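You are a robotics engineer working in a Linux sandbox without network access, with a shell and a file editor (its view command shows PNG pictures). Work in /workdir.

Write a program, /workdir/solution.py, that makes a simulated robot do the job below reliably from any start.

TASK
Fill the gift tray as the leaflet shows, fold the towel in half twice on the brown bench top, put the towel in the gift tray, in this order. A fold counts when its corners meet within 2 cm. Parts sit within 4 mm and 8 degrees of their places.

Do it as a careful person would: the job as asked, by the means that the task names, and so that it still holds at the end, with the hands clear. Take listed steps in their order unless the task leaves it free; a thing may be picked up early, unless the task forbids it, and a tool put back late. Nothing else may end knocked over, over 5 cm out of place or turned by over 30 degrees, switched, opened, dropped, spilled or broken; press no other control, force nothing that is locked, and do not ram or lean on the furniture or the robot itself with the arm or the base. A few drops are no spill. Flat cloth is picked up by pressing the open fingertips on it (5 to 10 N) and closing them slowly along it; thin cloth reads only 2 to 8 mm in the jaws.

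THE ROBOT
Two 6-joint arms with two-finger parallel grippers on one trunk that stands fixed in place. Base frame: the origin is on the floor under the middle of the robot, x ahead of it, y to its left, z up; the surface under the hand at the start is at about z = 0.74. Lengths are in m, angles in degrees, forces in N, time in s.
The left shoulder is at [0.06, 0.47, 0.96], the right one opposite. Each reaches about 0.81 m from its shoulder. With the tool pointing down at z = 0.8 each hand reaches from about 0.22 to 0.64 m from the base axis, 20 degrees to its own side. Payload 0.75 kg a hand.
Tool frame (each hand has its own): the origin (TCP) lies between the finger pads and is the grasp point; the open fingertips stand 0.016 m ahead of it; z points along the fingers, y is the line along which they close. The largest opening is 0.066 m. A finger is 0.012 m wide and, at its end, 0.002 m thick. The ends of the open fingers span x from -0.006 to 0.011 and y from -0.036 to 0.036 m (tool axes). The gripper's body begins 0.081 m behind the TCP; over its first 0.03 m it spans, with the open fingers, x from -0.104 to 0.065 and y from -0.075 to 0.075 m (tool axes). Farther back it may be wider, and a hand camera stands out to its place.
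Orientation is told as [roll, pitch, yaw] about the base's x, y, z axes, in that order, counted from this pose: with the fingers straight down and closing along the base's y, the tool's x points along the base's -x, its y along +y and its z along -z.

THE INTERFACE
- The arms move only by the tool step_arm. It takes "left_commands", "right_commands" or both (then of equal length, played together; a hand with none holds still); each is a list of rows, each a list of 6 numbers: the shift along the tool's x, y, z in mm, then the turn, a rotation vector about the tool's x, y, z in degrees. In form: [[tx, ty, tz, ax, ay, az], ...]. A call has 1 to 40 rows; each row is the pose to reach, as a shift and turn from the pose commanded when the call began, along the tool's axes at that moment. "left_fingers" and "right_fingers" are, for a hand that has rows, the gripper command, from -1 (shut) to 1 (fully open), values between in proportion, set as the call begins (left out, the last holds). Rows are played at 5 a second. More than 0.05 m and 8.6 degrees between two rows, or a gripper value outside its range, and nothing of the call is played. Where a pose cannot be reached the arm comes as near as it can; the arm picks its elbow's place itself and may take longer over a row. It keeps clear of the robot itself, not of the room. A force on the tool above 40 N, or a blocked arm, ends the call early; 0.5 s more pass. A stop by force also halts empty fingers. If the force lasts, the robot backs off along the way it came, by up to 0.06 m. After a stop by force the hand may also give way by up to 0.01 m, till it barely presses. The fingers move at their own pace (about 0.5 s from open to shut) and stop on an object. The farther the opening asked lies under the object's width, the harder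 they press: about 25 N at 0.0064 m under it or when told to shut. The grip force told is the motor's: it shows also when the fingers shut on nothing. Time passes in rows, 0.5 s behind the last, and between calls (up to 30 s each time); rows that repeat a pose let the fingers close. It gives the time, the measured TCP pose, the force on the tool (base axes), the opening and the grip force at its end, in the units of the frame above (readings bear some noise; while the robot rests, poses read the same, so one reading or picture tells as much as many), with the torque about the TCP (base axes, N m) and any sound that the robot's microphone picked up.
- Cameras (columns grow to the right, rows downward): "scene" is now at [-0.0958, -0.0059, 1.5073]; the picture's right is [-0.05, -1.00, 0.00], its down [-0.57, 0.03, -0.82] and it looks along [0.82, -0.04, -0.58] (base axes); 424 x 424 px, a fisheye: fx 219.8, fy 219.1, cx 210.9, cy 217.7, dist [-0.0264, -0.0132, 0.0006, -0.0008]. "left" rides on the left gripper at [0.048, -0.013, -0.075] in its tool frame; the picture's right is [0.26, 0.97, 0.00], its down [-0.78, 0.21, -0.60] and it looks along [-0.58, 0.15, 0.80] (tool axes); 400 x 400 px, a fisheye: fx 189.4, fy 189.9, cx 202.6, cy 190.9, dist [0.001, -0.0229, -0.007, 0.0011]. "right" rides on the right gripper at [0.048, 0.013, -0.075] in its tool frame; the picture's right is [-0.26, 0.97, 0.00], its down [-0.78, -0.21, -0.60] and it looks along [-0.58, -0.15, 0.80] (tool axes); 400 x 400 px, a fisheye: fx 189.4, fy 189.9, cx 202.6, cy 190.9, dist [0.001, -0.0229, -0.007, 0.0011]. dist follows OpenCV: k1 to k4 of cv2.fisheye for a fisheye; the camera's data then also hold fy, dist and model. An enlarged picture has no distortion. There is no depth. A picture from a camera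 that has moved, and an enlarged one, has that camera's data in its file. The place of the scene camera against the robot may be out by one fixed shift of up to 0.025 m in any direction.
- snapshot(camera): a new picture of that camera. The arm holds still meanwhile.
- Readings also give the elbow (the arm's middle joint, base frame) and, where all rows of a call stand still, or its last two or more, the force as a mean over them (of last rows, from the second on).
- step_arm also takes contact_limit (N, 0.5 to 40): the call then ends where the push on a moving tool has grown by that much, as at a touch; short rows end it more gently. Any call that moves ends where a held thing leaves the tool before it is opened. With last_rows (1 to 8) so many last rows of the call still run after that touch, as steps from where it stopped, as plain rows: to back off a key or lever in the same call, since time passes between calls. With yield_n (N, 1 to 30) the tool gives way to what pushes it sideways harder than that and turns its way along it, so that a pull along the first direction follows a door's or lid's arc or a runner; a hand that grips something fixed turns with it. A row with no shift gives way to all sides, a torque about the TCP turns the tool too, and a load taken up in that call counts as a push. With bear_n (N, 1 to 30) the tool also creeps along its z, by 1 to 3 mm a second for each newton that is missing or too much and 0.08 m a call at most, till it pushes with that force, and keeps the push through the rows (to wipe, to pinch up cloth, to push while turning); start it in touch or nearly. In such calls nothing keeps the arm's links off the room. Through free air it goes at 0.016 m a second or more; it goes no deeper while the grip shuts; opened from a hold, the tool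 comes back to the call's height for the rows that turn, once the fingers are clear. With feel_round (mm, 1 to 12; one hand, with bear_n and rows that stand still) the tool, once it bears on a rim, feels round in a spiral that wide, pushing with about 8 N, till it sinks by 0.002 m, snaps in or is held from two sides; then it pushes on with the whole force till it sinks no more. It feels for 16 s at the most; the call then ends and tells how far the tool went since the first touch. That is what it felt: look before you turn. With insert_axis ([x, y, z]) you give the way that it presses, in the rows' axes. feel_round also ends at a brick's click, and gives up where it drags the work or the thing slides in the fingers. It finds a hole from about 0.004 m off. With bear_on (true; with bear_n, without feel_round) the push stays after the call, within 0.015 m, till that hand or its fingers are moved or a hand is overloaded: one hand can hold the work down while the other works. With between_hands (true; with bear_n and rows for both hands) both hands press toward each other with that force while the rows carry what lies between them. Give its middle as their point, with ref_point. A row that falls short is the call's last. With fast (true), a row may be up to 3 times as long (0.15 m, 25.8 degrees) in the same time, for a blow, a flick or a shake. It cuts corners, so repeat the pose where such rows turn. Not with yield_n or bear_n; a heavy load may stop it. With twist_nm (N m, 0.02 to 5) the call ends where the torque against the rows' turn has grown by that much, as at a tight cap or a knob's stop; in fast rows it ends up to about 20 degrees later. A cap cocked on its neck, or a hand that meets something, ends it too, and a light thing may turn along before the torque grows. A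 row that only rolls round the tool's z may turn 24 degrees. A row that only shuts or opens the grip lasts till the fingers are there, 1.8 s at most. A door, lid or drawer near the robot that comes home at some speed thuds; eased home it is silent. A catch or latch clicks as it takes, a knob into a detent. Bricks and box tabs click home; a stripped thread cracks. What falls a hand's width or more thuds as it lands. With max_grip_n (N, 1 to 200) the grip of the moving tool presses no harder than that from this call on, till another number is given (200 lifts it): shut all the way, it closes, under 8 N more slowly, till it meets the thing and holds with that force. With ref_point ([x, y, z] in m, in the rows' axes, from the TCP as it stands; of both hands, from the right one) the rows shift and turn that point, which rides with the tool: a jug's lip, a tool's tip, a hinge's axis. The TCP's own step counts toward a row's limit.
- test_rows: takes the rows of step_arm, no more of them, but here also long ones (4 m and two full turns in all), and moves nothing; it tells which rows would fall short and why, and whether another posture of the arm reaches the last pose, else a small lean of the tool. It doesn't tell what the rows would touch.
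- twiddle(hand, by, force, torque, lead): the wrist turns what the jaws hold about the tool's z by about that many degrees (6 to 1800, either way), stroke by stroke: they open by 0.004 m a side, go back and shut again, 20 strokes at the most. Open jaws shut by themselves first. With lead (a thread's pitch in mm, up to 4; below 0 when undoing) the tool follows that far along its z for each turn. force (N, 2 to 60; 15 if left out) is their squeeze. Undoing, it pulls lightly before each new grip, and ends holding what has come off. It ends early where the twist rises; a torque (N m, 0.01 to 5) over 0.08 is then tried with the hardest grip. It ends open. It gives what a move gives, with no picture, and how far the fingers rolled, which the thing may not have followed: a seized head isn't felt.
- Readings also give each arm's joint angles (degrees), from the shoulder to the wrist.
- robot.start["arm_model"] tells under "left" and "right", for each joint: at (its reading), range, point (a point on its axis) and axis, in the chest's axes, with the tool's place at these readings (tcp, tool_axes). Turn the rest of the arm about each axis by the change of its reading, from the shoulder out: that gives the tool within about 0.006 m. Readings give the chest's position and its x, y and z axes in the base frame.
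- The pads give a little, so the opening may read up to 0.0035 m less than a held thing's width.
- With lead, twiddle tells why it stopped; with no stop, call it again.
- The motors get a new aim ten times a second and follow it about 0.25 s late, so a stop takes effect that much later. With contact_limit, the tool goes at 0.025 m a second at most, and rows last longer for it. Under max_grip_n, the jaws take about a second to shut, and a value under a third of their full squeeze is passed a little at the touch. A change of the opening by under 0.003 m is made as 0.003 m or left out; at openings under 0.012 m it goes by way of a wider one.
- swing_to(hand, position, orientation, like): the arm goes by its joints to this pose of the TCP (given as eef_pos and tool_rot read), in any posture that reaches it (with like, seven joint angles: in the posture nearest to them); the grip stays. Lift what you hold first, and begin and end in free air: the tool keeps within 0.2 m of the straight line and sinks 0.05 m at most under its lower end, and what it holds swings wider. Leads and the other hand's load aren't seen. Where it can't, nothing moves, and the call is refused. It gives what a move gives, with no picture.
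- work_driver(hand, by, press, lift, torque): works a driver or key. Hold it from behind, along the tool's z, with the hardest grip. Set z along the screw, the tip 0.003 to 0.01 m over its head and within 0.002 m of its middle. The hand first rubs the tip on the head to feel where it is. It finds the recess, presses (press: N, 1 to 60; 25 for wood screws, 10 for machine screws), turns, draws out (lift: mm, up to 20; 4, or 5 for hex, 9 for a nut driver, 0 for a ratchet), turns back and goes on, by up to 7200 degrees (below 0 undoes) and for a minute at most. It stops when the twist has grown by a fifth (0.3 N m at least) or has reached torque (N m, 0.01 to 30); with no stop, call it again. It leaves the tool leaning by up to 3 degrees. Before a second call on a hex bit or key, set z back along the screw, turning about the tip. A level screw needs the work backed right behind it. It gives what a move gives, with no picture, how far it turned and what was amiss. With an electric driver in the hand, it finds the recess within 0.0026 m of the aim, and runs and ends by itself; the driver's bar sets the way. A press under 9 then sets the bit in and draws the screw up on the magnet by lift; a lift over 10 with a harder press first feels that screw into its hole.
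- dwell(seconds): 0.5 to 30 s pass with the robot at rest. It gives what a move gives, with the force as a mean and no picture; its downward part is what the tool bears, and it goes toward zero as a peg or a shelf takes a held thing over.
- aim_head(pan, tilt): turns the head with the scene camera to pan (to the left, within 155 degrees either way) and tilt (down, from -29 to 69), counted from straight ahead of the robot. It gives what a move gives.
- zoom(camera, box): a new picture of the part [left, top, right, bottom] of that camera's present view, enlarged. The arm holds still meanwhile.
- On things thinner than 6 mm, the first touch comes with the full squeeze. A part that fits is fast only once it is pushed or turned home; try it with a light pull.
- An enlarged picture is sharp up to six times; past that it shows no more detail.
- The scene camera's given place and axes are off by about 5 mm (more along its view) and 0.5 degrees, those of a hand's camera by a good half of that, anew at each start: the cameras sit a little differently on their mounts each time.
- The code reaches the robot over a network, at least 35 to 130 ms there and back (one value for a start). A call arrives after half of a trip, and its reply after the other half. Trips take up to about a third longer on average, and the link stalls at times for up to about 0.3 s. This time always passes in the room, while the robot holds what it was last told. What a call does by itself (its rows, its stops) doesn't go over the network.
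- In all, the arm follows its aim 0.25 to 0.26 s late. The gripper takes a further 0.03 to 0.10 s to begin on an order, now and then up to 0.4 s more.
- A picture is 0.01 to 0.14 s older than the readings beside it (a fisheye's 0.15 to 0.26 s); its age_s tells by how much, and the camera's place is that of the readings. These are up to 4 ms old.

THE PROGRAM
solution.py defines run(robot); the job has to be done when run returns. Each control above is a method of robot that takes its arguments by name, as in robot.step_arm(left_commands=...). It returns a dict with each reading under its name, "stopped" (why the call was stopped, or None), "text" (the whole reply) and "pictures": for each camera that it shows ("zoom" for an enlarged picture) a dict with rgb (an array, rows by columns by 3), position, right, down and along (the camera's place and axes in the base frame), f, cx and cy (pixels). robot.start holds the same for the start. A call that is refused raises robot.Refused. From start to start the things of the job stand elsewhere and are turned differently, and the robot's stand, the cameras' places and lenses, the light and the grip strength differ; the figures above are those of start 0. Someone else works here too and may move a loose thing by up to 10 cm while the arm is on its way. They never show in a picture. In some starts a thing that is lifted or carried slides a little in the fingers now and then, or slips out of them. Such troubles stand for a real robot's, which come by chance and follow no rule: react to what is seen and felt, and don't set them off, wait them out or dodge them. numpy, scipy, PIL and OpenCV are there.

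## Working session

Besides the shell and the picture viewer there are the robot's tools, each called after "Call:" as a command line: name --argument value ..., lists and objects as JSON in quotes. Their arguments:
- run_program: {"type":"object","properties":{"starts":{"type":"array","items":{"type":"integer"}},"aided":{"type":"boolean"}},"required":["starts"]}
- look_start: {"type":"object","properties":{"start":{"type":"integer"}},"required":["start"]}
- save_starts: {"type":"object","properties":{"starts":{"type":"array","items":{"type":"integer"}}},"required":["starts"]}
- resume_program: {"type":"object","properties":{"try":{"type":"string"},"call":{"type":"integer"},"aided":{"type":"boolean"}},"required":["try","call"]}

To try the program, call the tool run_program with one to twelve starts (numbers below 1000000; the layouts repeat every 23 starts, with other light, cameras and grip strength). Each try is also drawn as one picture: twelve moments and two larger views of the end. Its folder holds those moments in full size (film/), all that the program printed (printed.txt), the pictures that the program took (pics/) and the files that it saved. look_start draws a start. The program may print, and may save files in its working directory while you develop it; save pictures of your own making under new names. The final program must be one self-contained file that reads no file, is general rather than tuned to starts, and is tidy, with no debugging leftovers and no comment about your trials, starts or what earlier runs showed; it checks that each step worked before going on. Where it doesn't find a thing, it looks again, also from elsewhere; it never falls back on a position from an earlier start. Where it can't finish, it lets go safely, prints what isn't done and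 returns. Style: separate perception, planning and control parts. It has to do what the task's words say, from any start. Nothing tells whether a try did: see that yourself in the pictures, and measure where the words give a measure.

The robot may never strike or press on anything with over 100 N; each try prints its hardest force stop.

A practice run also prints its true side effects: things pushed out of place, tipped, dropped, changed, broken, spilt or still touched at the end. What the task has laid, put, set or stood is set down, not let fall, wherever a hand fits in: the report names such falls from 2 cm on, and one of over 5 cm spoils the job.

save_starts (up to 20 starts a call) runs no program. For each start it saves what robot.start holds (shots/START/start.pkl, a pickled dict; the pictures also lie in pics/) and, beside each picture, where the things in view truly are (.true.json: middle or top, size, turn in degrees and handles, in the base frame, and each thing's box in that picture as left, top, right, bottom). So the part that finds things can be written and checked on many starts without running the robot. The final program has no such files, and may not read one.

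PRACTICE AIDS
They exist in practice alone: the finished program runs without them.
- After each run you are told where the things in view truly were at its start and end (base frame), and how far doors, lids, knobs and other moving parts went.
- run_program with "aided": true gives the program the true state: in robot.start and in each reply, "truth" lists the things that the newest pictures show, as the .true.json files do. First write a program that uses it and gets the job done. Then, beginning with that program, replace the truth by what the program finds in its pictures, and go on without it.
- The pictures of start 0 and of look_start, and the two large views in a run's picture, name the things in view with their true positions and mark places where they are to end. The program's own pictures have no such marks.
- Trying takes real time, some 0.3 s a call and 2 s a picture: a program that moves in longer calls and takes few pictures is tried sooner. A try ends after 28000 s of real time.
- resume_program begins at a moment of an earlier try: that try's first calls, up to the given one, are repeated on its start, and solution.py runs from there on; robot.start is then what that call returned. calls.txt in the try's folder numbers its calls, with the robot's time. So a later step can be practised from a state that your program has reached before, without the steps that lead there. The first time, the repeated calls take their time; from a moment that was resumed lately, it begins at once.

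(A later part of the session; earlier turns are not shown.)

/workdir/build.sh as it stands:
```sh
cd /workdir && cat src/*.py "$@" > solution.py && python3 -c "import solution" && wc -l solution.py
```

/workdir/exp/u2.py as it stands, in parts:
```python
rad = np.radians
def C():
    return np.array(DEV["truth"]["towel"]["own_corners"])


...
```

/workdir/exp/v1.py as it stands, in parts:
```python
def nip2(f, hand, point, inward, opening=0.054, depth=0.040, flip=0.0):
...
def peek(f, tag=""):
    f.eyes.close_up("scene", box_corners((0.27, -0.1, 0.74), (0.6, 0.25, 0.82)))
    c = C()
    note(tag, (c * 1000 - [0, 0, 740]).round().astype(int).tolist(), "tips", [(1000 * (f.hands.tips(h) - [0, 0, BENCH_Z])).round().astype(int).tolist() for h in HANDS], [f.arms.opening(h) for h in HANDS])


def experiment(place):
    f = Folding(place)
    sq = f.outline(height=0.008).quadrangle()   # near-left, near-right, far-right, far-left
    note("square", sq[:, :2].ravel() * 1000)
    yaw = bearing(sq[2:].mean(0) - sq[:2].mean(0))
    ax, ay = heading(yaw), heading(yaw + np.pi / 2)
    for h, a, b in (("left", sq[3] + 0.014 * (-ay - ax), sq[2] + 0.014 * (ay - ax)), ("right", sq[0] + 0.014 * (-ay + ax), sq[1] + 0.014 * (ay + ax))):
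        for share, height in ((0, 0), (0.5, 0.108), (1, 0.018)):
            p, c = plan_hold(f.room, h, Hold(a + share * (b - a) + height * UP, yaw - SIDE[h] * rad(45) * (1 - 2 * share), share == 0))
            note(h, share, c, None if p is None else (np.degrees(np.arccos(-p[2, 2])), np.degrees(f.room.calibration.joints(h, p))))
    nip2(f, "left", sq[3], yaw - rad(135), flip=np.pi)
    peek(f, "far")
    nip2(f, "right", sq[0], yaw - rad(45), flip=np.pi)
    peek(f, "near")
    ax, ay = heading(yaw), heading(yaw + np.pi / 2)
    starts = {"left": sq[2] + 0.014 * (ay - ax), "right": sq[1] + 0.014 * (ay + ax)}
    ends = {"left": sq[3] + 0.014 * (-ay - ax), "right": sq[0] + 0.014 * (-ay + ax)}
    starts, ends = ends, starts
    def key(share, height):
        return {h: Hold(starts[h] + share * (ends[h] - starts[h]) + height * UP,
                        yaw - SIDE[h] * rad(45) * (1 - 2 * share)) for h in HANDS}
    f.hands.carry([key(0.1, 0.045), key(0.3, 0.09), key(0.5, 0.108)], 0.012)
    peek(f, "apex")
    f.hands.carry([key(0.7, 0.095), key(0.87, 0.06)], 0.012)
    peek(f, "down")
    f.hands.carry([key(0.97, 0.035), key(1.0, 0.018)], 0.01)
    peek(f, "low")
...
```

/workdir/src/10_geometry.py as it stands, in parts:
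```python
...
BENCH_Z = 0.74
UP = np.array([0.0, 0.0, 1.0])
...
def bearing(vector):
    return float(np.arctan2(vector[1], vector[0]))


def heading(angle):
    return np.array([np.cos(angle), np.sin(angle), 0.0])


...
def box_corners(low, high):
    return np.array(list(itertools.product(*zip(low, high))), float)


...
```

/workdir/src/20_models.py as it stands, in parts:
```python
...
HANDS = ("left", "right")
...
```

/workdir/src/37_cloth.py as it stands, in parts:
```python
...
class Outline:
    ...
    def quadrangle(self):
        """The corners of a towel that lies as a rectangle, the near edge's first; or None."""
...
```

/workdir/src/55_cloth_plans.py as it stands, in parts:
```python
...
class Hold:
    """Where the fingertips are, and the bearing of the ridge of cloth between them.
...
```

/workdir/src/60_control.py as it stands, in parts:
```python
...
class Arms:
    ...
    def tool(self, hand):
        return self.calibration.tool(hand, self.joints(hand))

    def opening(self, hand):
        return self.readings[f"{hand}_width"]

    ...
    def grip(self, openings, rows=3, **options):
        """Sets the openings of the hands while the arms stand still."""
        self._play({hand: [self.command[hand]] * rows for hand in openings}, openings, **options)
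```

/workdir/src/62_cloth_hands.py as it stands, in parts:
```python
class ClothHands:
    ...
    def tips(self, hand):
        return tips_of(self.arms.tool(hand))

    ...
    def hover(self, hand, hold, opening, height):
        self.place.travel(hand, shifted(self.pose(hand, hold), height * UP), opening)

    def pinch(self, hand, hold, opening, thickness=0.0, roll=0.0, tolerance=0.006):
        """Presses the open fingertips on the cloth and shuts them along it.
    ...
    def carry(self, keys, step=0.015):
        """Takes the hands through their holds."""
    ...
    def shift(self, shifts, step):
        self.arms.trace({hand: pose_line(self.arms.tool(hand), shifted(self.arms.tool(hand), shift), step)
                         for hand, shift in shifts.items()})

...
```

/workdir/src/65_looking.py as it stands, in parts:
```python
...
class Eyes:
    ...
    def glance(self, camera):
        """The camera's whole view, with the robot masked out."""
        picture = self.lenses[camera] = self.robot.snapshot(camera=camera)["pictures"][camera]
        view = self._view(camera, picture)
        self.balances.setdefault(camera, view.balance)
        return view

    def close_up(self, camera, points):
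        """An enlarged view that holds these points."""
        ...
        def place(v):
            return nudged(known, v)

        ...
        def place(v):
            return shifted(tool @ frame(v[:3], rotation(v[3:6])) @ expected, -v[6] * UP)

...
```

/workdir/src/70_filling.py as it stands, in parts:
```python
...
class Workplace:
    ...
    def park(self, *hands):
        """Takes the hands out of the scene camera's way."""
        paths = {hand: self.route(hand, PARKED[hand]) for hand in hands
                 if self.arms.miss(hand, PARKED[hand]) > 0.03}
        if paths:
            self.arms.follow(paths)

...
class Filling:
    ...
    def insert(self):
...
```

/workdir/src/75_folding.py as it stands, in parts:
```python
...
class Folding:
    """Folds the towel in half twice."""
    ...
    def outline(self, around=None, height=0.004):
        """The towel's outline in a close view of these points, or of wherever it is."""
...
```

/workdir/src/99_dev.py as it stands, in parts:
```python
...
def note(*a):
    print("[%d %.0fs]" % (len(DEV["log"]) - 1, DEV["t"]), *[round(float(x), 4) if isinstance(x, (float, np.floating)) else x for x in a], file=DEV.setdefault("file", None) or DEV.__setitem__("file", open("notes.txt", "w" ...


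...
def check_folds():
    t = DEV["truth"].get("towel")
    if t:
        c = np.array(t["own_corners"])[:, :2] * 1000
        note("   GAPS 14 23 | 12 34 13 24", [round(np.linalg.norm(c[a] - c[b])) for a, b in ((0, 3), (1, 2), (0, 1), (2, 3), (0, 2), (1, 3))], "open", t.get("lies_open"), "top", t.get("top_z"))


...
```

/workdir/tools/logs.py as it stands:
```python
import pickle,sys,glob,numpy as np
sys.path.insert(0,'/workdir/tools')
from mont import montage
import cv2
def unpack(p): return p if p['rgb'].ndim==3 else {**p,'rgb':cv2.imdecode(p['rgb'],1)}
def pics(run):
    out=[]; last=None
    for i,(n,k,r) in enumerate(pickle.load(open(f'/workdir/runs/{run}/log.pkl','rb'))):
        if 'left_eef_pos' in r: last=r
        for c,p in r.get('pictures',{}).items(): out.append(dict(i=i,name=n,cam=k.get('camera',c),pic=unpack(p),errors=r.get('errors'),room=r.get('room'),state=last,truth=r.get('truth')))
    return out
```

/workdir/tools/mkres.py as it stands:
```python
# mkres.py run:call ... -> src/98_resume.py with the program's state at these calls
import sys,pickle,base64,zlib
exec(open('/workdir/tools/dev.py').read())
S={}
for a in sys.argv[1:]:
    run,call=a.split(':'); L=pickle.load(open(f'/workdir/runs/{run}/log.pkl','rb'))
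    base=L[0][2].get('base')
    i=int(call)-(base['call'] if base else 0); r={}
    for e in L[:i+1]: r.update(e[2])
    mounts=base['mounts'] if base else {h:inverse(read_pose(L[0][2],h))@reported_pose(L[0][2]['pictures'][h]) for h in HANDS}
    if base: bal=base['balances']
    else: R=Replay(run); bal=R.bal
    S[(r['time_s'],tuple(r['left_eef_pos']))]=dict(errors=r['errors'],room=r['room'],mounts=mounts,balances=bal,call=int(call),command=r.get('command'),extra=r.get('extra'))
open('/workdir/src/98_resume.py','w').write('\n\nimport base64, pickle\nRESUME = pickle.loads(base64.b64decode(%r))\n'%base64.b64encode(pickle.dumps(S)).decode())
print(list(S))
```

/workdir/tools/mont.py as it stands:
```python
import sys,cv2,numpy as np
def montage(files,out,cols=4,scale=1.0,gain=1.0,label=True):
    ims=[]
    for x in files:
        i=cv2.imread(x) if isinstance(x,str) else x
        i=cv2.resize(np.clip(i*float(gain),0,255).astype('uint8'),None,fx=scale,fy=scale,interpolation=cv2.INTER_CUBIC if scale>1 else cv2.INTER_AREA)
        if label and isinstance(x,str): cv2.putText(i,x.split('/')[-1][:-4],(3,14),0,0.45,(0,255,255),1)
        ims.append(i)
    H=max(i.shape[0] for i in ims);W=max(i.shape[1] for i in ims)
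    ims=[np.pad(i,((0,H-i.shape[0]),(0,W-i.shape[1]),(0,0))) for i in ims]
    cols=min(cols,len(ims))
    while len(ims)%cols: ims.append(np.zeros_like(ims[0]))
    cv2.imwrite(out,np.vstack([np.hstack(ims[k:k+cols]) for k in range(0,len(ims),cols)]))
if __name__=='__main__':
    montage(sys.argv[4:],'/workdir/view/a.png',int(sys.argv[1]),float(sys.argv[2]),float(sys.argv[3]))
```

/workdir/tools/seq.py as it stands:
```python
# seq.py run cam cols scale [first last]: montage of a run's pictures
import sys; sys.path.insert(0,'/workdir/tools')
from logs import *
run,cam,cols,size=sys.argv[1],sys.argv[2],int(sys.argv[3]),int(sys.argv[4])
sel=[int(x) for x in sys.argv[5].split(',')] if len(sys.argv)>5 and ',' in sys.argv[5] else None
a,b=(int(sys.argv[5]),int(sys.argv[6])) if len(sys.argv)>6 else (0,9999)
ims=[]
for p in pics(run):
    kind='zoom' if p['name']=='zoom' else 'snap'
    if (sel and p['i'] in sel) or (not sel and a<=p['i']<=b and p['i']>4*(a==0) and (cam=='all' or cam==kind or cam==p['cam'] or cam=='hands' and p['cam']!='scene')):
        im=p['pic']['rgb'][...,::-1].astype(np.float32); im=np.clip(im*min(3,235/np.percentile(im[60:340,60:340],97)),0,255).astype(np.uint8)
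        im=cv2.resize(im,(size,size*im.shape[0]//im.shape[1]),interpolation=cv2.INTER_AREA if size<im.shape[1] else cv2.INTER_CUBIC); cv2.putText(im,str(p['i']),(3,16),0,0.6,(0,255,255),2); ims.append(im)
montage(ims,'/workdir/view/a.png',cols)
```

```bash
cd /workdir; r=$(ls runs | tail -1); grep -v "sink" runs/$r/notes.txt | sed 's/array//g' | cut -c1-260; python3 tools/seq.py $r all 5 320
```

```text
[6 484s]    towel [[301, 196, 3], [310, -60, 3], [328, -64, 14], [299, 188, 8]]
[6 484s] square [298.4 196.4 301.8 -62.6 561.9 -44.1 538.3 212.6]
[6 484s] left 0 0.0039 (np.float64(6.000000000000026), ([ 29.7,  48.1,  73.2,   2.7,  51.7, -15.6]))
[6 484s] left 0.5 0.0153 (np.float64(14.999999999999996), ([38.6, 48.1, 52.3,  1.3, 63.6, 39.1]))
[6 484s] left 1 0.2833 (np.float64(42.0), ([45.2, 59. , 58.8,  1.9, 19.2, 90.3]))
[6 484s] right 0 3.505 (np.float64(45.0), ([ 74.5,  62.8,  55.8, -42.8,  23. ,  57.4]))
[6 484s] right 0.5 0.006 (np.float64(8.999999999999984), ([64.8, 47.9, 52.3,  1.4, 67.7, 58.5]))
[6 484s] right 1 0.0 (np.float64(0.0), ([59. , 40.9, 83.9,  1.4, 52.1, 97.6]))
[8 491s] corner left [538.3 212.6 740. ] -131.0175 [(([539.9, 214.6]), -134, 5)]
[12 499s]   pressed left -0.2979 [-1.9  1.3  0.3]
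[13 502s]   pinched left 0.0047 tilt 9.8422 reach 19.4599
[16 504s] far [[314, 207, 3], [318, -47, 3], [336, -51, 14], [317, 201, 9]] tips [[527, 205, 8], [276, -621, 303]] [0.0043, 0.0137]
[19 517s] corner right [298.4 196.4 740. ] -41.0175 [(([312.2, 202.2]), -38, 7)]
[19 517s] Traceback (most recent call last): | line 2547, in run | line 2623, in experiment | line 2601, in nip2 | line 1792, in pinch | line 1781, in pose | <run_path>.Setback: the right hand does not reach the towel
[19 517s] real 54.8608 cpu 1.2936
```

View /workdir/view/a.png

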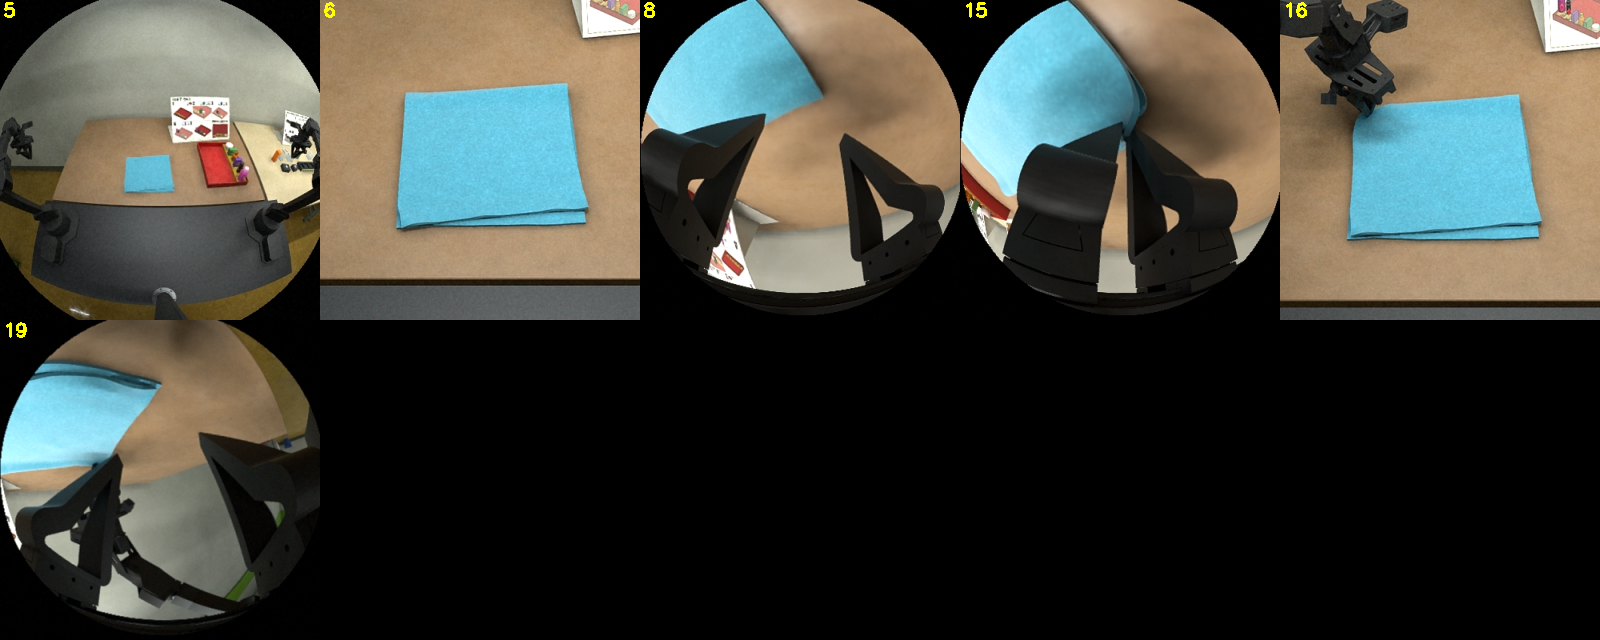

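```bash
cd /workdir; python3 - <<'EOF'
s=open('exp/v1.py').read()
a=s.index('    for h, a, b in (("left"'); b=s.index('    ax, ay = heading(yaw), heading(yaw + np.pi / 2)\n    starts')
s=s[:a]+'''    nip2(f, "right", sq[0], yaw - rad(33), flip=np.pi)
    f.hands.shift({"right": np.array([0.015, -0.005, 0.0])}, 0.01)
    peek(f, "near")
    nip2(f, "left", sq[3], yaw - rad(135), flip=np.pi)
    peek(f, "far")
    c = C() * [1, 1, 0] + BENCH_Z * UP
    sq[2] += c[1] - sq[1]
    sq[1] = (c[1] + c[2]) / 2
'''+s[b:]
s=s.replace("    starts, ends = ends, starts\n","    starts, ends = {h: f.hands.tips(h) * [1, 1, 0] + BENCH_Z * UP for h in HANDS}, starts\n")
open('exp/v1.py','w').write(s)
EOF
sh build.sh exp/u2.py exp/v1.py
```

```text
2646 solution.py
```

Call:
resume_program --try "030_start7" --call 252 --aided true

```text
start 7: the program ran to its end; ended at 555 s after 42 calls; force stops 0; side effects: none; picture: runs/036_start7/film.png
truly, at the start (base frame, m): gift tray middle [0.491, -0.361, 0.76], turned 92.0 degrees; hair mask jar middle [0.285, -0.173, 0.765], turned 172.0 degrees; shampoo bar box middle [0.525, -0.011, 0.775], turned -5.0 degrees; hair oil bottle middle [0.431, 0.008, 0.785], turned -104.0 degrees; hair tie box middle [0.51, -0.147, 0.78], turned -41.0 degrees; hair mist bottle middle [0.614, -0.089, 0.789], turned -109.0 degrees; conditioner bottle middle [0.623, -0.163, 0.799], turned 27.0 degrees; towel middle [0.433, 0.261, 0.757], its own corners [[0.295, 0.322, 0.743], [0.431, 0.282, 0.743], [0.604, 0.21, 0.743], [0.375, 0.106, 0.743]], 36% lying open; brown bench top top [0.605, 0.02, 0.74], turned -90.0 degrees; gift tray top [0.49, -0.328, 0.744], turned 92.0 degrees
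truly, at the end (base frame, m): gift tray middle [0.493, -0.361, 0.76], turned 92.0 degrees; hair mask jar middle [0.619, -0.444, 0.769], turned -157.0 degrees; shampoo bar box middle [0.561, -0.446, 0.779], turned 92.0 degrees; hair oil bottle middle [0.515, -0.448, 0.789], turned -148.0 degrees; hair tie box middle [0.467, -0.45, 0.784], turned -88.0 degrees; hair mist bottle middle [0.422, -0.452, 0.793], turned 178.0 degrees; conditioner bottle middle [0.37, -0.453, 0.803], turned -60.0 degrees; towel middle [0.383, -0.002, 0.752], its own corners [[0.291, -0.061, 0.758], [0.27, -0.051, 0.743], [0.288, -0.054, 0.748], [0.262, -0.089, 0.745]], 30% lying open; brown bench top top [0.605, 0.02, 0.74], turned -90.0 degrees; gift tray top [0.492, -0.328, 0.744], turned 92.0 degrees; gift set leaflet middle [0.799, -0.271, 0.873], turned -82.0 degrees
```

```bash
cd /workdir; r=$(ls runs | tail -1); grep -v "sink" runs/$r/notes.txt | sed 's/array//g' | cut -c1-260; python3 tools/seq.py $r all 5 320 7 99
```

```text
[6 484s]    towel [[301, 196, 3], [310, -60, 3], [328, -64, 14], [299, 188, 8]]
[6 484s] square [298.4 196.4 301.8 -62.7 562.  -44.1 538.2 212.5]
[9 497s] corner right [298.4 196.4 740. ] -29.025 [(([554.2, 217.6]), -131, 9), (([301.2, 191.8]), -36, 8)]
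[13 505s]   pressed right -3.6178 [4.3 0.1 3.4]
[14 508s]   pinched right 0.0043 tilt 42.1548 reach 4.3087
[18 511s] near [[321, 193, 10], [293, -39, 3], [310, -42, 14], [319, 187, 22]] tips [[276, 620, 302], [323, 188, 12]] [0.014, 0.0043]
[20 517s] corner left [538.2 212.5 740. ] -131.025 [(([520. , 230.9]), -133, 4)]
[24 525s]   pressed left 0.0877 [-0.6  0.6 -0.5]
[25 528s]   pinched left 0.0043 tilt 4.9985 reach 20.3004
[28 529s] far [[328, 193, 17], [302, -34, 3], [320, -37, 14], [326, 187, 28]] tips [[511, 223, 9], [330, 189, 18]] [0.0043, 0.0043]
[29 536s]   at [(19, 0.0039, [529, 109, 106]), (6, 0.0039, [335, 82, 107])]
[30 536s] apex [[337, 85, 101], [304, -38, 3], [322, -39, 14], [338, 82, 113]] tips [[529, 109, 106], [335, 82, 107]] [0.0039, 0.0039]
[31 541s]   at [(17, 0.0039, [532, 20, 54]), (19, 0.0039, [337, 4, 60])]
[32 541s] down [[341, 4, 54], [304, -38, 3], [322, -39, 14], [342, 2, 66]] tips [[532, 20, 54], [337, 4, 60]] [0.0039, 0.0039]
[33 544s]   at [(10, 0.0039, [533, -16, 17]), (20, 0.0043, [339, -22, 20])]
[34 544s] low [[343, -22, 15], [305, -41, 3], [323, -44, 9], [343, -25, 27]] tips [[533, -16, 17], [339, -22, 20]] [0.0039, 0.0043]
[37 550s] open [[330, -13, 13], [293, -31, 3], [310, -35, 5], [326, -14, 28]] tips [[559, 6, 17], [320, -17, 16]] [0.0179, 0.0183]
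[39 552s] stroked [[305, -33, 13], [274, -53, 3], [292, -55, 5], [300, -34, 26]] tips [[593, -2, 17], [294, -38, 15]] [0.0179, 0.0183]
[41 555s] off [[291, -61, 18], [270, -51, 3], [288, -54, 8], [262, -89, 5]] tips [[594, 1, 78], [291, -39, 80]] [0.0179, 0.0179]
[41 555s]    GAPS 14 23 | 12 34 13 24 [40, 18, 23, 44, 8, 39] open 0.3 top 0.782
[42 555s] real 155.4085 cpu 1.9611
```

View /workdir/view/a.png

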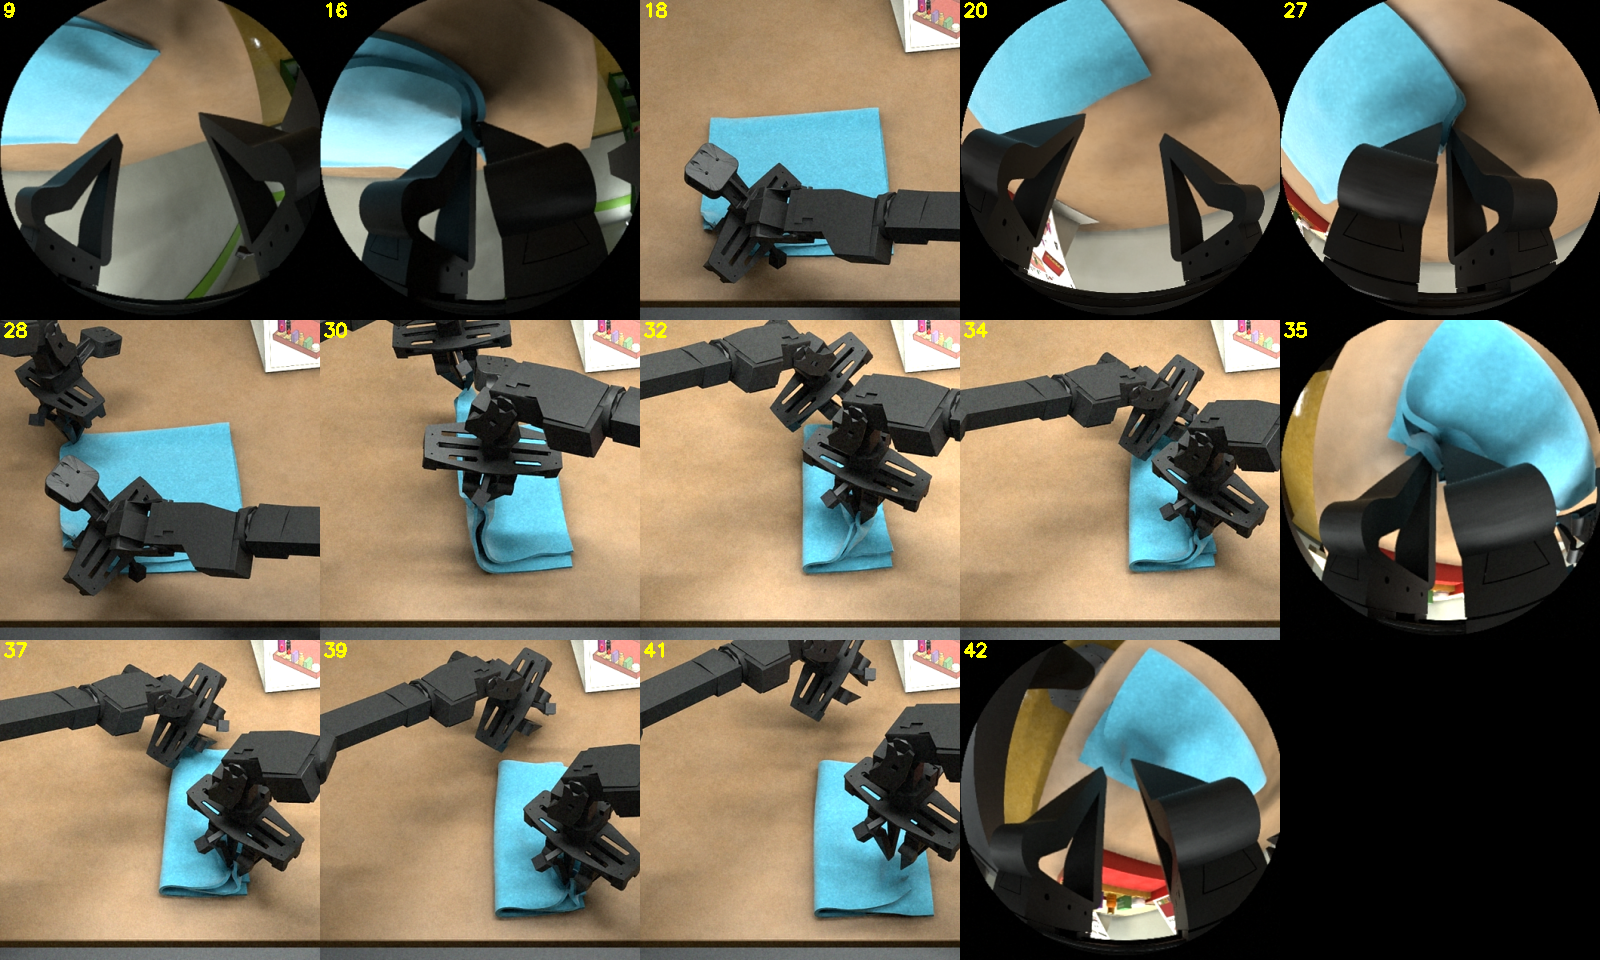

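```bash
cd /workdir; tail -2 runs/033_start7/calls.txt | cut -c1-100; python3 tools/mkres.py 010_start2:188 010_start3:229 010_start5:297 010_start7:213 025_start2:250 030_start7:252 033_start7:294 036_start7:280 >/dev/null; sed -n '278,284p' runs/036_start7/calls.txt | cut -c1-80; cat > exp/w1.py <<'EOF'


def peek(f, tag=""):
    f.eyes.close_up("scene", box_corners((0.3, -0.15, 0.74), (0.55, 0.2, 0.85)))
    c = C()
    note(tag, (c * 1000 - [0, 0, 740]).round().astype(int).tolist(), "rel", ((c[1:] - c[0])[:, :2] * 1000).round().astype(int).tolist(), "tips", (1000 * (f.hands.tips("right") - [0, 0, BENCH_Z])).round().astype(int).tolist(), f.arms.opening("right"))


def experiment(place):
    f = Folding(place)
    place.park(*HANDS)
    q = f.outline(height=0.015).quadrangle()
    note("packet", q[:, :2].ravel() * 1000)
    peek(f, "start")
    way = bearing(q[0] + q[3] - q[1] - q[2])
    hold = Hold(q.mean(0) - 0.01 * heading(way), way, True)
    f.hands.hover("right", hold, 0.06, 0.08)
    f.hands.pinch("right", hold, 0.06, 0.02)
    peek(f, "pinched")
    f.hands.shift({"right": 0.05 * UP}, 0.01)
    peek(f, "up")
    f.hands.shift({"right": 0.08 * UP}, 0.01)
    peek(f, "high")
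    f.eyes.glance("right")
    f.hands.shift({"right": -0.08 * UP}, 0.01)
    peek(f, "down")
    f.hands.shift({"right": -0.05 * UP}, 0.008)
    peek(f, "low")
    axes = f.arms.tool("right")[:3, :3]
    f.arms.grip({"right": 0.06}, 5)
    peek(f, "open")
    f.hands.shift({"right": 0.1 * UP}, 0.015)
    peek(f, "off")
    check_folds()
    f.eyes.glance("right")
EOF
sh build.sh exp/u2.py exp/w1.py
```

```text
293 566.2 s zoom
294 566.4 s snapshot
278 529.3 s step_arm
279 529.5 s snapshot
280 529.6 s zoom
281 536.2 s step_arm
282 536.3 s zoom
283 540.8 s step_arm
284 540.9 s zoom
2626 solution.py
```

Call:
resume_program --try "033_start7" --call 294 --aided true

```text
start 7: the program ran to its end; ended at 612 s after 30 calls; force stops 0; side effects: none; picture: runs/037_start7/film.png
truly, at the start (base frame, m): gift tray middle [0.491, -0.361, 0.76], turned 92.0 degrees; hair mask jar middle [0.285, -0.173, 0.765], turned 172.0 degrees; shampoo bar box middle [0.525, -0.011, 0.775], turned -5.0 degrees; hair oil bottle middle [0.431, 0.008, 0.785], turned -104.0 degrees; hair tie box middle [0.51, -0.147, 0.78], turned -41.0 degrees; hair mist bottle middle [0.614, -0.089, 0.789], turned -109.0 degrees; conditioner bottle middle [0.623, -0.163, 0.799], turned 27.0 degrees; towel middle [0.433, 0.261, 0.757], its own corners [[0.295, 0.322, 0.743], [0.431, 0.282, 0.743], [0.604, 0.21, 0.743], [0.375, 0.106, 0.743]], 36% lying open; brown bench top top [0.605, 0.02, 0.74], turned -90.0 degrees; gift tray top [0.49, -0.328, 0.744], turned 92.0 degrees
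truly, at the end (base frame, m): gift tray middle [0.493, -0.361, 0.76], turned 92.0 degrees; shampoo bar box middle [0.561, -0.446, 0.779], turned 92.0 degrees; hair oil bottle middle [0.515, -0.448, 0.789], turned -148.0 degrees; hair tie box middle [0.467, -0.45, 0.784], turned -88.0 degrees; hair mist bottle middle [0.422, -0.452, 0.793], turned 178.0 degrees; conditioner bottle middle [0.37, -0.453, 0.803], turned -60.0 degrees; towel middle [0.449, 0.007, 0.761], its own corners [[0.386, -0.075, 0.743], [0.385, -0.082, 0.749], [0.384, -0.056, 0.743], [0.366, -0.068, 0.757]], 21% lying open; brown bench top top [0.605, 0.02, 0.74], turned -90.0 degrees; gift tray top [0.492, -0.328, 0.744], turned 92.0 degrees; gift set leaflet middle [0.799, -0.271, 0.873], turned -82.0 degrees
```

```bash
cd /workdir; r=$(ls runs | tail -1); grep -v "sink" runs/$r/notes.txt | sed 's/array//g' | cut -c1-260; python3 tools/seq.py $r all 5 320 8 99
```

```text
[7 575s]    towel [[365, -97, 3], [387, -104, 6], [406, -95, 3], [368, -88, 10]]
[7 575s] packet [ 391.8  145.7  344.1  -99.9  501.3 -114.1  533.7  127.6]
[8 575s] start [[365, -97, 3], [387, -104, 6], [406, -95, 3], [368, -88, 10]] rel [[22, -7], [41, 2], [3, 9]] tips [278, -620, 301] 0.0215
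[13 591s]   pressed right 2.0277 [-2.6 -2.5 11.1]
[14 594s]   pinched right 0.0121 tilt 27.0 reach 15.921
[16 595s] pinched [[361, -78, 3], [384, -92, 3], [404, -86, 3], [364, -69, 9]] rel [[23, -14], [43, -8], [3, 9]] tips [442, 2, 17] 0.0121
[18 598s] up [[388, -82, 3], [392, -89, 15], [396, -79, 3], [385, -71, 20]] rel [[4, -7], [8, 3], [-3, 11]] tips [441, 1, 63] 0.0121
[20 601s] high [[391, -82, 78], [395, -91, 90], [385, -54, 57], [387, -73, 95]] rel [[4, -9], [-6, 28], [-4, 9]] tips [441, -1, 139] 0.0121
[23 604s] down [[396, -77, 3], [395, -86, 12], [383, -54, 3], [384, -70, 21]] rel [[-1, -9], [-13, 23], [-12, 7]] tips [443, 1, 62] 0.0117
[25 607s] low [[386, -75, 3], [381, -83, 13], [382, -55, 3], [362, -62, 20]] rel [[-5, -8], [-4, 20], [-24, 13]] tips [445, 2, 16] 0.0117
[27 609s] open [[386, -74, 3], [386, -82, 11], [384, -56, 3], [368, -66, 20]] rel [[0, -8], [-2, 18], [-18, 8]] tips [443, 3, 13] 0.0605
[29 611s] off [[386, -75, 3], [385, -82, 9], [384, -56, 3], [366, -68, 17]] rel [[-1, -7], [-2, 19], [-20, 7]] tips [442, 3, 105] 0.0605
[29 611s]    GAPS 14 23 | 12 34 13 24 [21, 26, 7, 22, 19, 24] open 0.21 top 0.8
[30 611s] real 66.1369 cpu 1.4397
```

View /workdir/view/a.png

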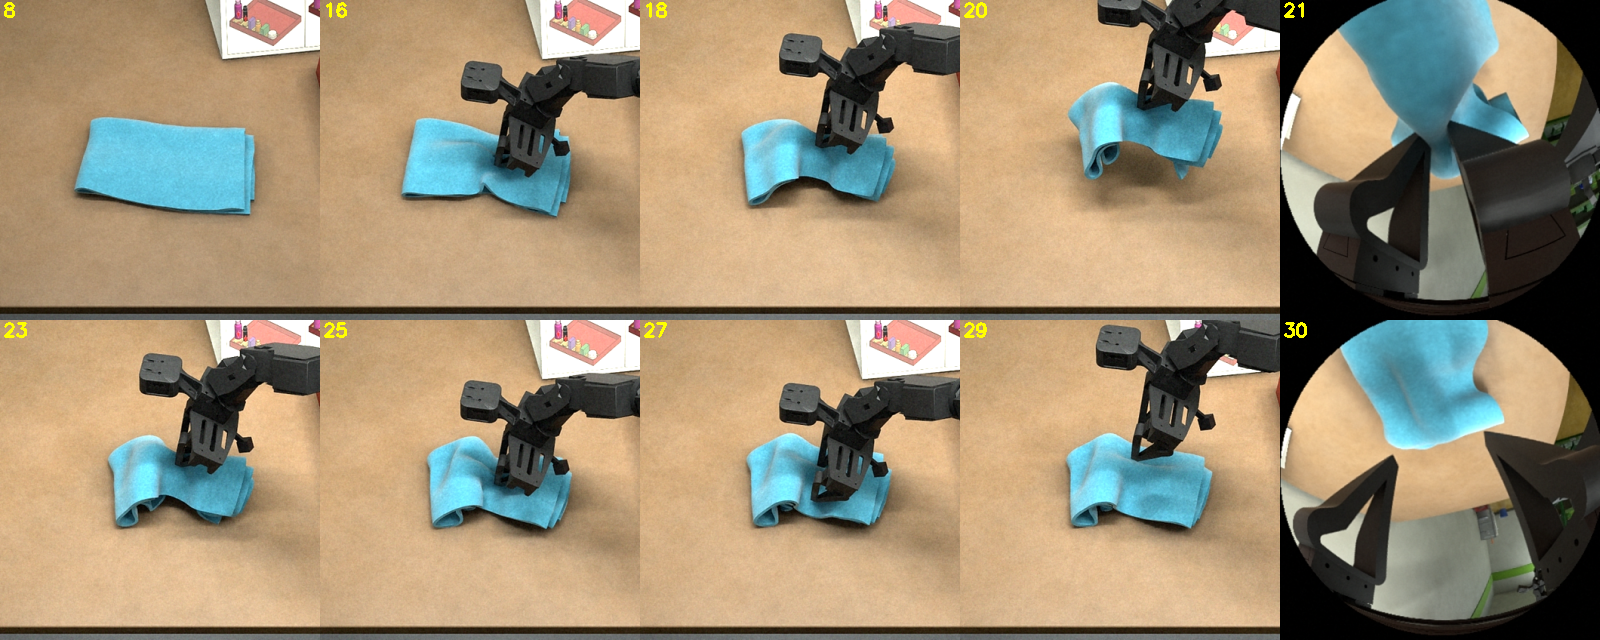

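```bash
cd /workdir; cat > exp/w2.py <<'EOF'


def experiment(place):
    f = Folding(place)
    place.park(*HANDS)
    q = f.outline(height=0.015).quadrangle()
    peek(f, "start")
    way = bearing(q[0] + q[3] - q[1] - q[2])
    end = (q[1] + q[2]) / 2
    ridge = way + TURN
    hold = Hold(end + INSET * heading(way), ridge, True)
    f.hands.hover("right", hold, OPEN, 0.08)
    f.hands.pinch("right", hold, OPEN, 0.02)
    peek(f, "pinched")
    key = lambda ahead, h: {"right": Hold(hold.point + ahead * heading(way) + h * UP, ridge)}
    f.hands.carry([key(0.02, 0.06), key(0.08, 0.15), key(0.15, 0.26)], 0.015)
    peek(f, "high")
    f.eyes.glance("right")
    f.hands.carry([key(0.19, 0.24), key(0.17, 0.19), key(0.10, 0.12)], 0.015)
    peek(f, "down")
    f.hands.carry([key(0.03, 0.06), key(0.0, 0.03), key(-0.01, 0.02)], 0.012)
    peek(f, "low")
    axes = f.arms.tool("right")[:3, :3]
    if PRESS:
        f.arms.grip({"right": 0.0}, 5, bear_n=4, insert_axis=(axes.T @ -UP).tolist())
    f.arms.grip({"right": OPEN if PRESS else 0.035}, 5)
    peek(f, "open")
    f.hands.shift({"right": 0.1 * UP}, 0.015)
    peek(f, "off")
    check_folds()
    f.eyes.glance("right")
EOF
echo 'TURN, INSET, OPEN, PRESS = 0.0, 0.035, 0.05, True' > exp/p.py; sh build.sh exp/u2.py exp/w1.py exp/w2.py exp/p.py
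```

```text
2658 solution.py
```

Call:
resume_program --try "033_start7" --call 294 --aided true

```text
start 7: the program ran to its end; ended at 618 s after 29 calls; force stops 0; side effects: none; picture: runs/038_start7/film.png
truly, at the start (base frame, m): gift tray middle [0.491, -0.361, 0.76], turned 92.0 degrees; hair mask jar middle [0.285, -0.173, 0.765], turned 172.0 degrees; shampoo bar box middle [0.525, -0.011, 0.775], turned -5.0 degrees; hair oil bottle middle [0.431, 0.008, 0.785], turned -104.0 degrees; hair tie box middle [0.51, -0.147, 0.78], turned -41.0 degrees; hair mist bottle middle [0.614, -0.089, 0.789], turned -109.0 degrees; conditioner bottle middle [0.623, -0.163, 0.799], turned 27.0 degrees; towel middle [0.433, 0.261, 0.757], its own corners [[0.295, 0.322, 0.743], [0.431, 0.282, 0.743], [0.604, 0.21, 0.743], [0.375, 0.106, 0.743]], 36% lying open; brown bench top top [0.605, 0.02, 0.74], turned -90.0 degrees; gift tray top [0.49, -0.328, 0.744], turned 92.0 degrees
truly, at the end (base frame, m): gift tray middle [0.493, -0.361, 0.76], turned 92.0 degrees; hair mask jar middle [0.619, -0.444, 0.769], turned -157.0 degrees; shampoo bar box middle [0.561, -0.446, 0.779], turned 92.0 degrees; hair oil bottle middle [0.515, -0.448, 0.789], turned -148.0 degrees; hair tie box middle [0.467, -0.45, 0.784], turned -88.0 degrees; hair mist bottle middle [0.422, -0.452, 0.793], turned 178.0 degrees; conditioner bottle middle [0.37, -0.453, 0.803], turned -60.0 degrees; towel middle [0.462, 0.025, 0.757], its own corners [[0.406, -0.095, 0.743], [0.399, 0.04, 0.742], [0.426, 0.002, 0.743], [0.374, -0.096, 0.745]], 28% lying open; brown bench top top [0.605, 0.02, 0.74], turned -90.0 degrees; gift tray top [0.492, -0.328, 0.744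], turned 92.0 degrees; gift set leaflet middle [0.799, -0.271, 0.873], turned -82.0 degrees
```

```bash
cd /workdir; r=$(ls runs | tail -1); grep -v "sink\|  at " runs/$r/notes.txt | sed 's/array//g' | cut -c1-260; python3 tools/seq.py $r all 5 320 8 99; cp view/a.png view/b.png; echo 'TURN, INSET, OPEN, PRESS = -np.pi/2, 0.042, 0.045, True' > exp/p.py; sh build.sh exp/u2.py exp/w1.py exp/w2.py exp/p.py
```

```text
[7 575s]    towel [[365, -97, 3], [387, -104, 6], [406, -95, 3], [368, -88, 10]]
[8 575s] start [[365, -97, 3], [387, -104, 6], [406, -95, 3], [368, -88, 10]] rel [[22, -7], [41, 2], [3, 9]] tips [278, -619, 301] 0.0215
[13 590s]   pressed right 1.2027 [-1.7 -2.8 11.9]
[14 593s]   pinched right 0.009 tilt 9.0 reach 19.9658
[16 595s] pinched [[379, -98, 7], [390, -102, 7], [411, -96, 2], [389, -70, 23]] rel [[11, -4], [32, 2], [10, 28]] tips [427, -73, 19] 0.0086
[18 601s] high [[439, 55, 198], [408, 64, 82], [422, 65, 90], [433, 71, 223]] rel [[-31, 9], [-17, 10], [-6, 16]] tips [454, 74, 252] 0.0082
[21 606s] down [[440, -10, 67], [418, 76, 2], [453, 49, 3], [417, 17, 92]] rel [[-22, 86], [13, 59], [-23, 27]] tips [445, 25, 119] 0.0082
[23 611s] low [[425, -93, 2], [399, 39, 2], [425, 2, 2], [388, -89, 3]] rel [[-26, 132], [0, 95], [-37, 4]] tips [425, -81, 17] 0.0082
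[26 615s] open [[406, -93, 3], [399, 40, 2], [426, 2, 3], [375, -96, 9]] rel [[-7, 133], [20, 95], [-31, -3]] tips [429, -79, 16] 0.0499
[28 618s] off [[406, -95, 3], [399, 40, 2], [426, 2, 3], [374, -96, 5]] rel [[-7, 135], [20, 97], [-32, -1]] tips [432, -81, 119] 0.0499
[28 618s]    GAPS 14 23 | 12 34 13 24 [32, 47, 135, 111, 99, 138] open 0.28 top 0.787
[29 618s] real 80.8741 cpu 1.4436
2658 solution.py
```

Call:
resume_program --try "033_start7" --call 294 --aided true

```text
start 7: the program ran to its end; ended at 622 s after 29 calls; force stops 0; side effects: none; picture: runs/039_start7/film.png
truly, at the start (base frame, m): gift tray middle [0.491, -0.361, 0.76], turned 92.0 degrees; hair mask jar middle [0.285, -0.173, 0.765], turned 172.0 degrees; shampoo bar box middle [0.525, -0.011, 0.775], turned -5.0 degrees; hair oil bottle middle [0.431, 0.008, 0.785], turned -104.0 degrees; hair tie box middle [0.51, -0.147, 0.78], turned -41.0 degrees; hair mist bottle middle [0.614, -0.089, 0.789], turned -109.0 degrees; conditioner bottle middle [0.623, -0.163, 0.799], turned 27.0 degrees; towel middle [0.433, 0.261, 0.757], its own corners [[0.295, 0.322, 0.743], [0.431, 0.282, 0.743], [0.604, 0.21, 0.743], [0.375, 0.106, 0.743]], 36% lying open; brown bench top top [0.605, 0.02, 0.74], turned -90.0 degrees; gift tray top [0.49, -0.328, 0.744], turned 92.0 degrees
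truly, at the end (base frame, m): gift tray middle [0.493, -0.361, 0.76], turned 92.0 degrees; hair mask jar middle [0.619, -0.444, 0.769], turned -157.0 degrees; shampoo bar box middle [0.561, -0.446, 0.779], turned 92.0 degrees; hair oil bottle middle [0.515, -0.448, 0.789], turned -148.0 degrees; hair tie box middle [0.467, -0.45, 0.784], turned -88.0 degrees; hair mist bottle middle [0.422, -0.452, 0.793], turned 178.0 degrees; conditioner bottle middle [0.37, -0.453, 0.803], turned -60.0 degrees; towel middle [0.451, 0.024, 0.756], its own corners [[0.37, -0.103, 0.743], [0.421, -0.107, 0.743], [0.564, 0.054, 0.743], [0.393, -0.087, 0.748]], 29% lying open; brown bench top top [0.605, 0.02, 0.74], turned -90.0 degrees; gift tray top [0.492, -0.328, 0.744], turned 92.0 degrees; gift set leaflet middle [0.799, -0.271, 0.873], turned -82.0 degrees
```

```bash
cd /workdir; r=$(ls runs | tail -1); grep -v "sink\|  at " runs/$r/notes.txt | sed 's/array//g' | cut -c1-260; python3 tools/seq.py $r all 5 320 8 99; python3 -c "
import cv2,numpy as np
a,b=cv2.imread('view/b.png'),cv2.imread('view/a.png')
w=max(a.shape[1],b.shape[1]);p=lambda i:np.pad(i,((0,0),(0,w-i.shape[1]),(0,0)))
cv2.imwrite('view/a.png',np.vstack([p(a),p(b)]))"
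```

```text
[7 575s]    towel [[365, -97, 3], [387, -104, 6], [406, -95, 3], [368, -88, 10]]
[8 575s] start [[365, -97, 3], [387, -104, 6], [406, -95, 3], [368, -88, 10]] rel [[22, -7], [41, 2], [3, 9]] tips [278, -619, 301] 0.0215
[13 591s]   pressed right -3.3886 [-3.2 -3.1 11.7]
[14 598s]   pinched right 0.0086 tilt 12.0 reach 18.0386
[16 599s] pinched [[368, -103, 3], [392, -109, 7], [411, -97, 3], [391, -100, 17]] rel [[24, -6], [43, 6], [23, 3]] tips [429, -69, 19] 0.0043
[18 606s] high [[363, -99, 3], [419, -105, 8], [562, 1, 137], [418, 62, 224]] rel [[56, -6], [199, 100], [55, 161]] tips [455, 81, 258] 0.0043
[21 611s] down [[365, -100, 3], [418, -109, 3], [555, 58, 6], [409, 5, 94]] rel [[53, -9], [190, 158], [44, 105]] tips [446, 33, 119] 0.0039
[23 616s] low [[367, -102, 3], [419, -108, 4], [562, 53, 3], [391, -87, 8]] rel [[52, -6], [195, 155], [24, 15]] tips [428, -74, 19] 0.0039
[26 619s] open [[370, -103, 3], [421, -107, 3], [564, 54, 3], [393, -87, 8]] rel [[51, -4], [194, 157], [23, 16]] tips [431, -72, 16] 0.0452
[28 622s] off [[370, -103, 3], [421, -107, 3], [564, 54, 3], [393, -87, 8]] rel [[51, -4], [194, 157], [23, 16]] tips [433, -74, 116] 0.0452
[28 622s]    GAPS 14 23 | 12 34 13 24 [28, 215, 51, 222, 250, 34] open 0.29 top 0.802
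[29 622s] real 92.2783 cpu 1.5342
```

View /workdir/view/a.png

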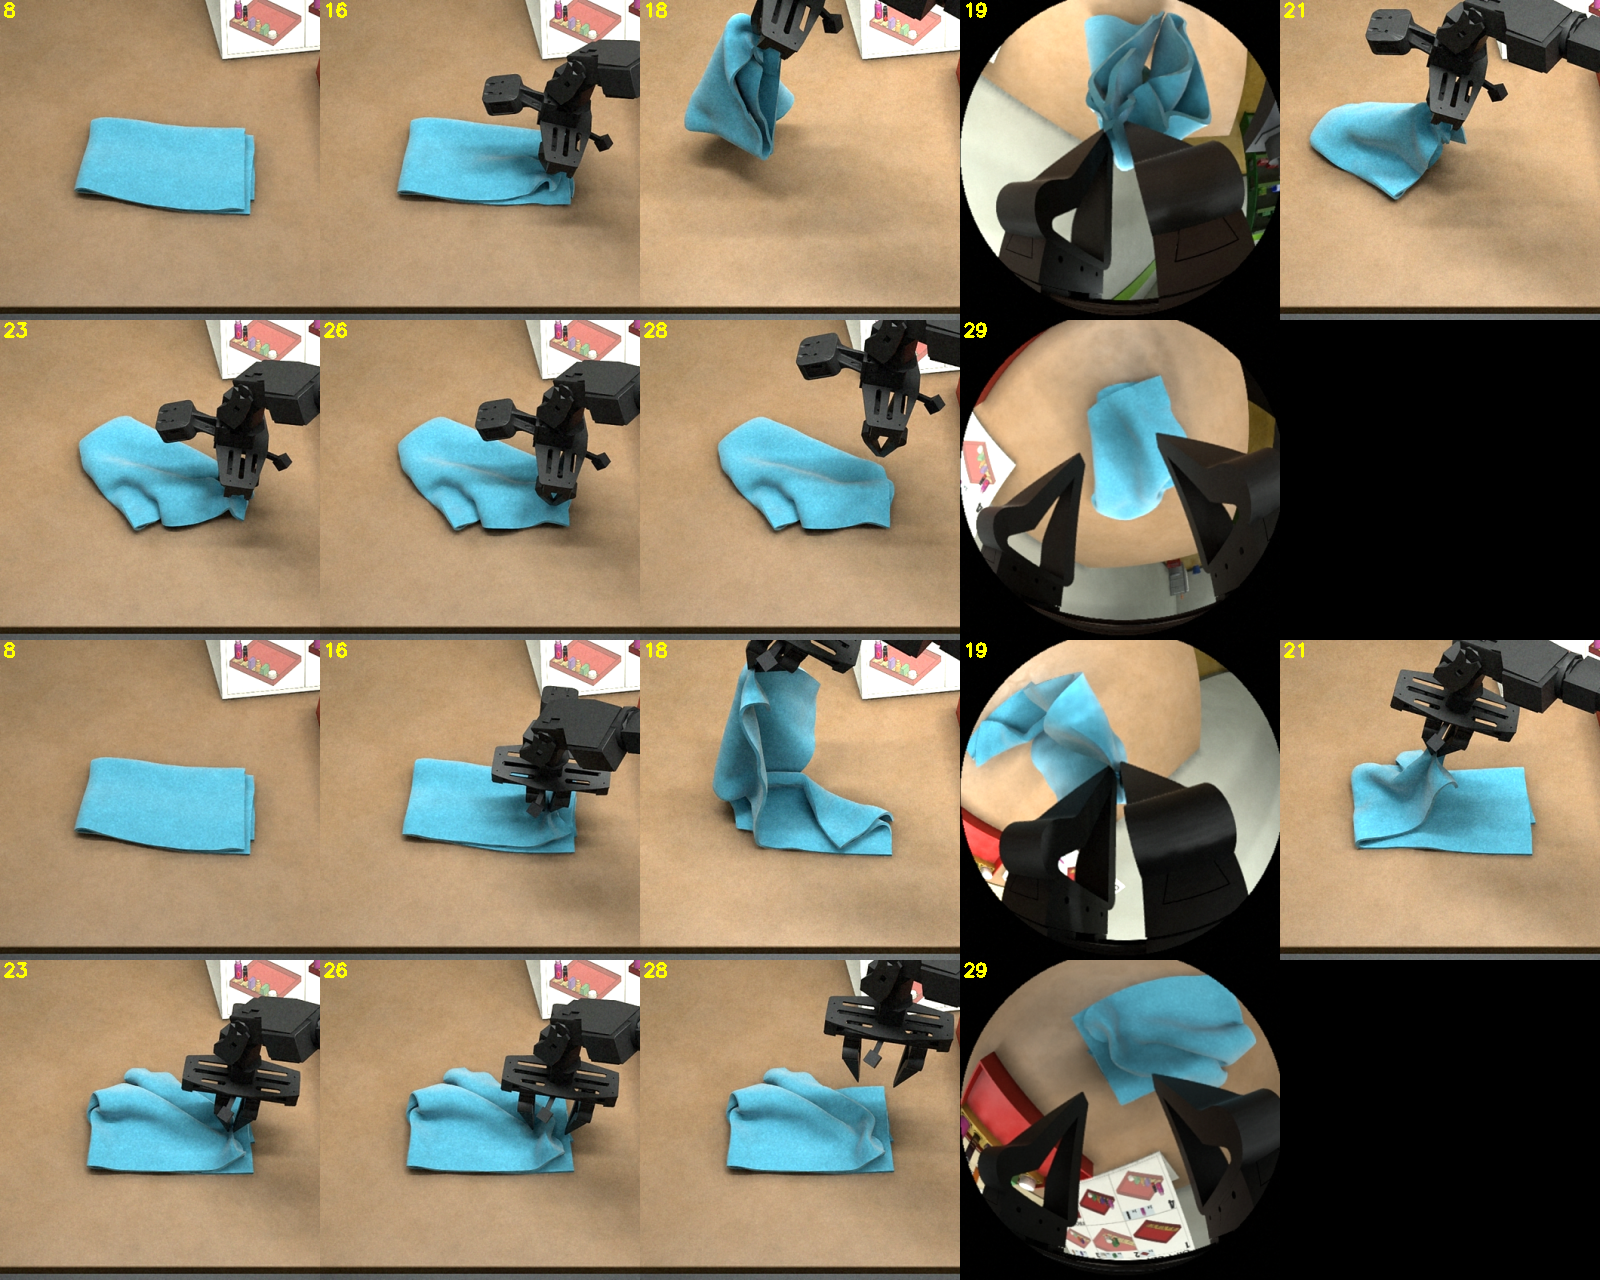

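```bash
cd /workdir; python3 - <<'EOF'
import sys; sys.path.insert(0,'/workdir/tools')
from logs import *
ims=[]
for p in pics('036_start7'):
    if p['i'] in (30,32,34,39,41,16,35,42):
        im=p['pic']['rgb'][...,::-1].astype(np.float32); im=np.clip(im*min(3,235/np.percentile(im[60:340,60:340],97)),0,255).astype(np.uint8)
        n=im.shape[0]
        im=im[int(.5*n):int(.88*n),int(.42*n):int(.95*n)] if p['name']=='zoom' else im[int(.08*n):int(.56*n),int(.15*n):int(.82*n)]
        im=cv2.resize(im,(500,360),interpolation=cv2.INTER_CUBIC); cv2.putText(im,str(p['i']),(3,16),0,0.6,(0,255,255),2); ims.append(im)
montage(ims,'/workdir/view/a.png',3)
EOF
```

```text
(no output)
```

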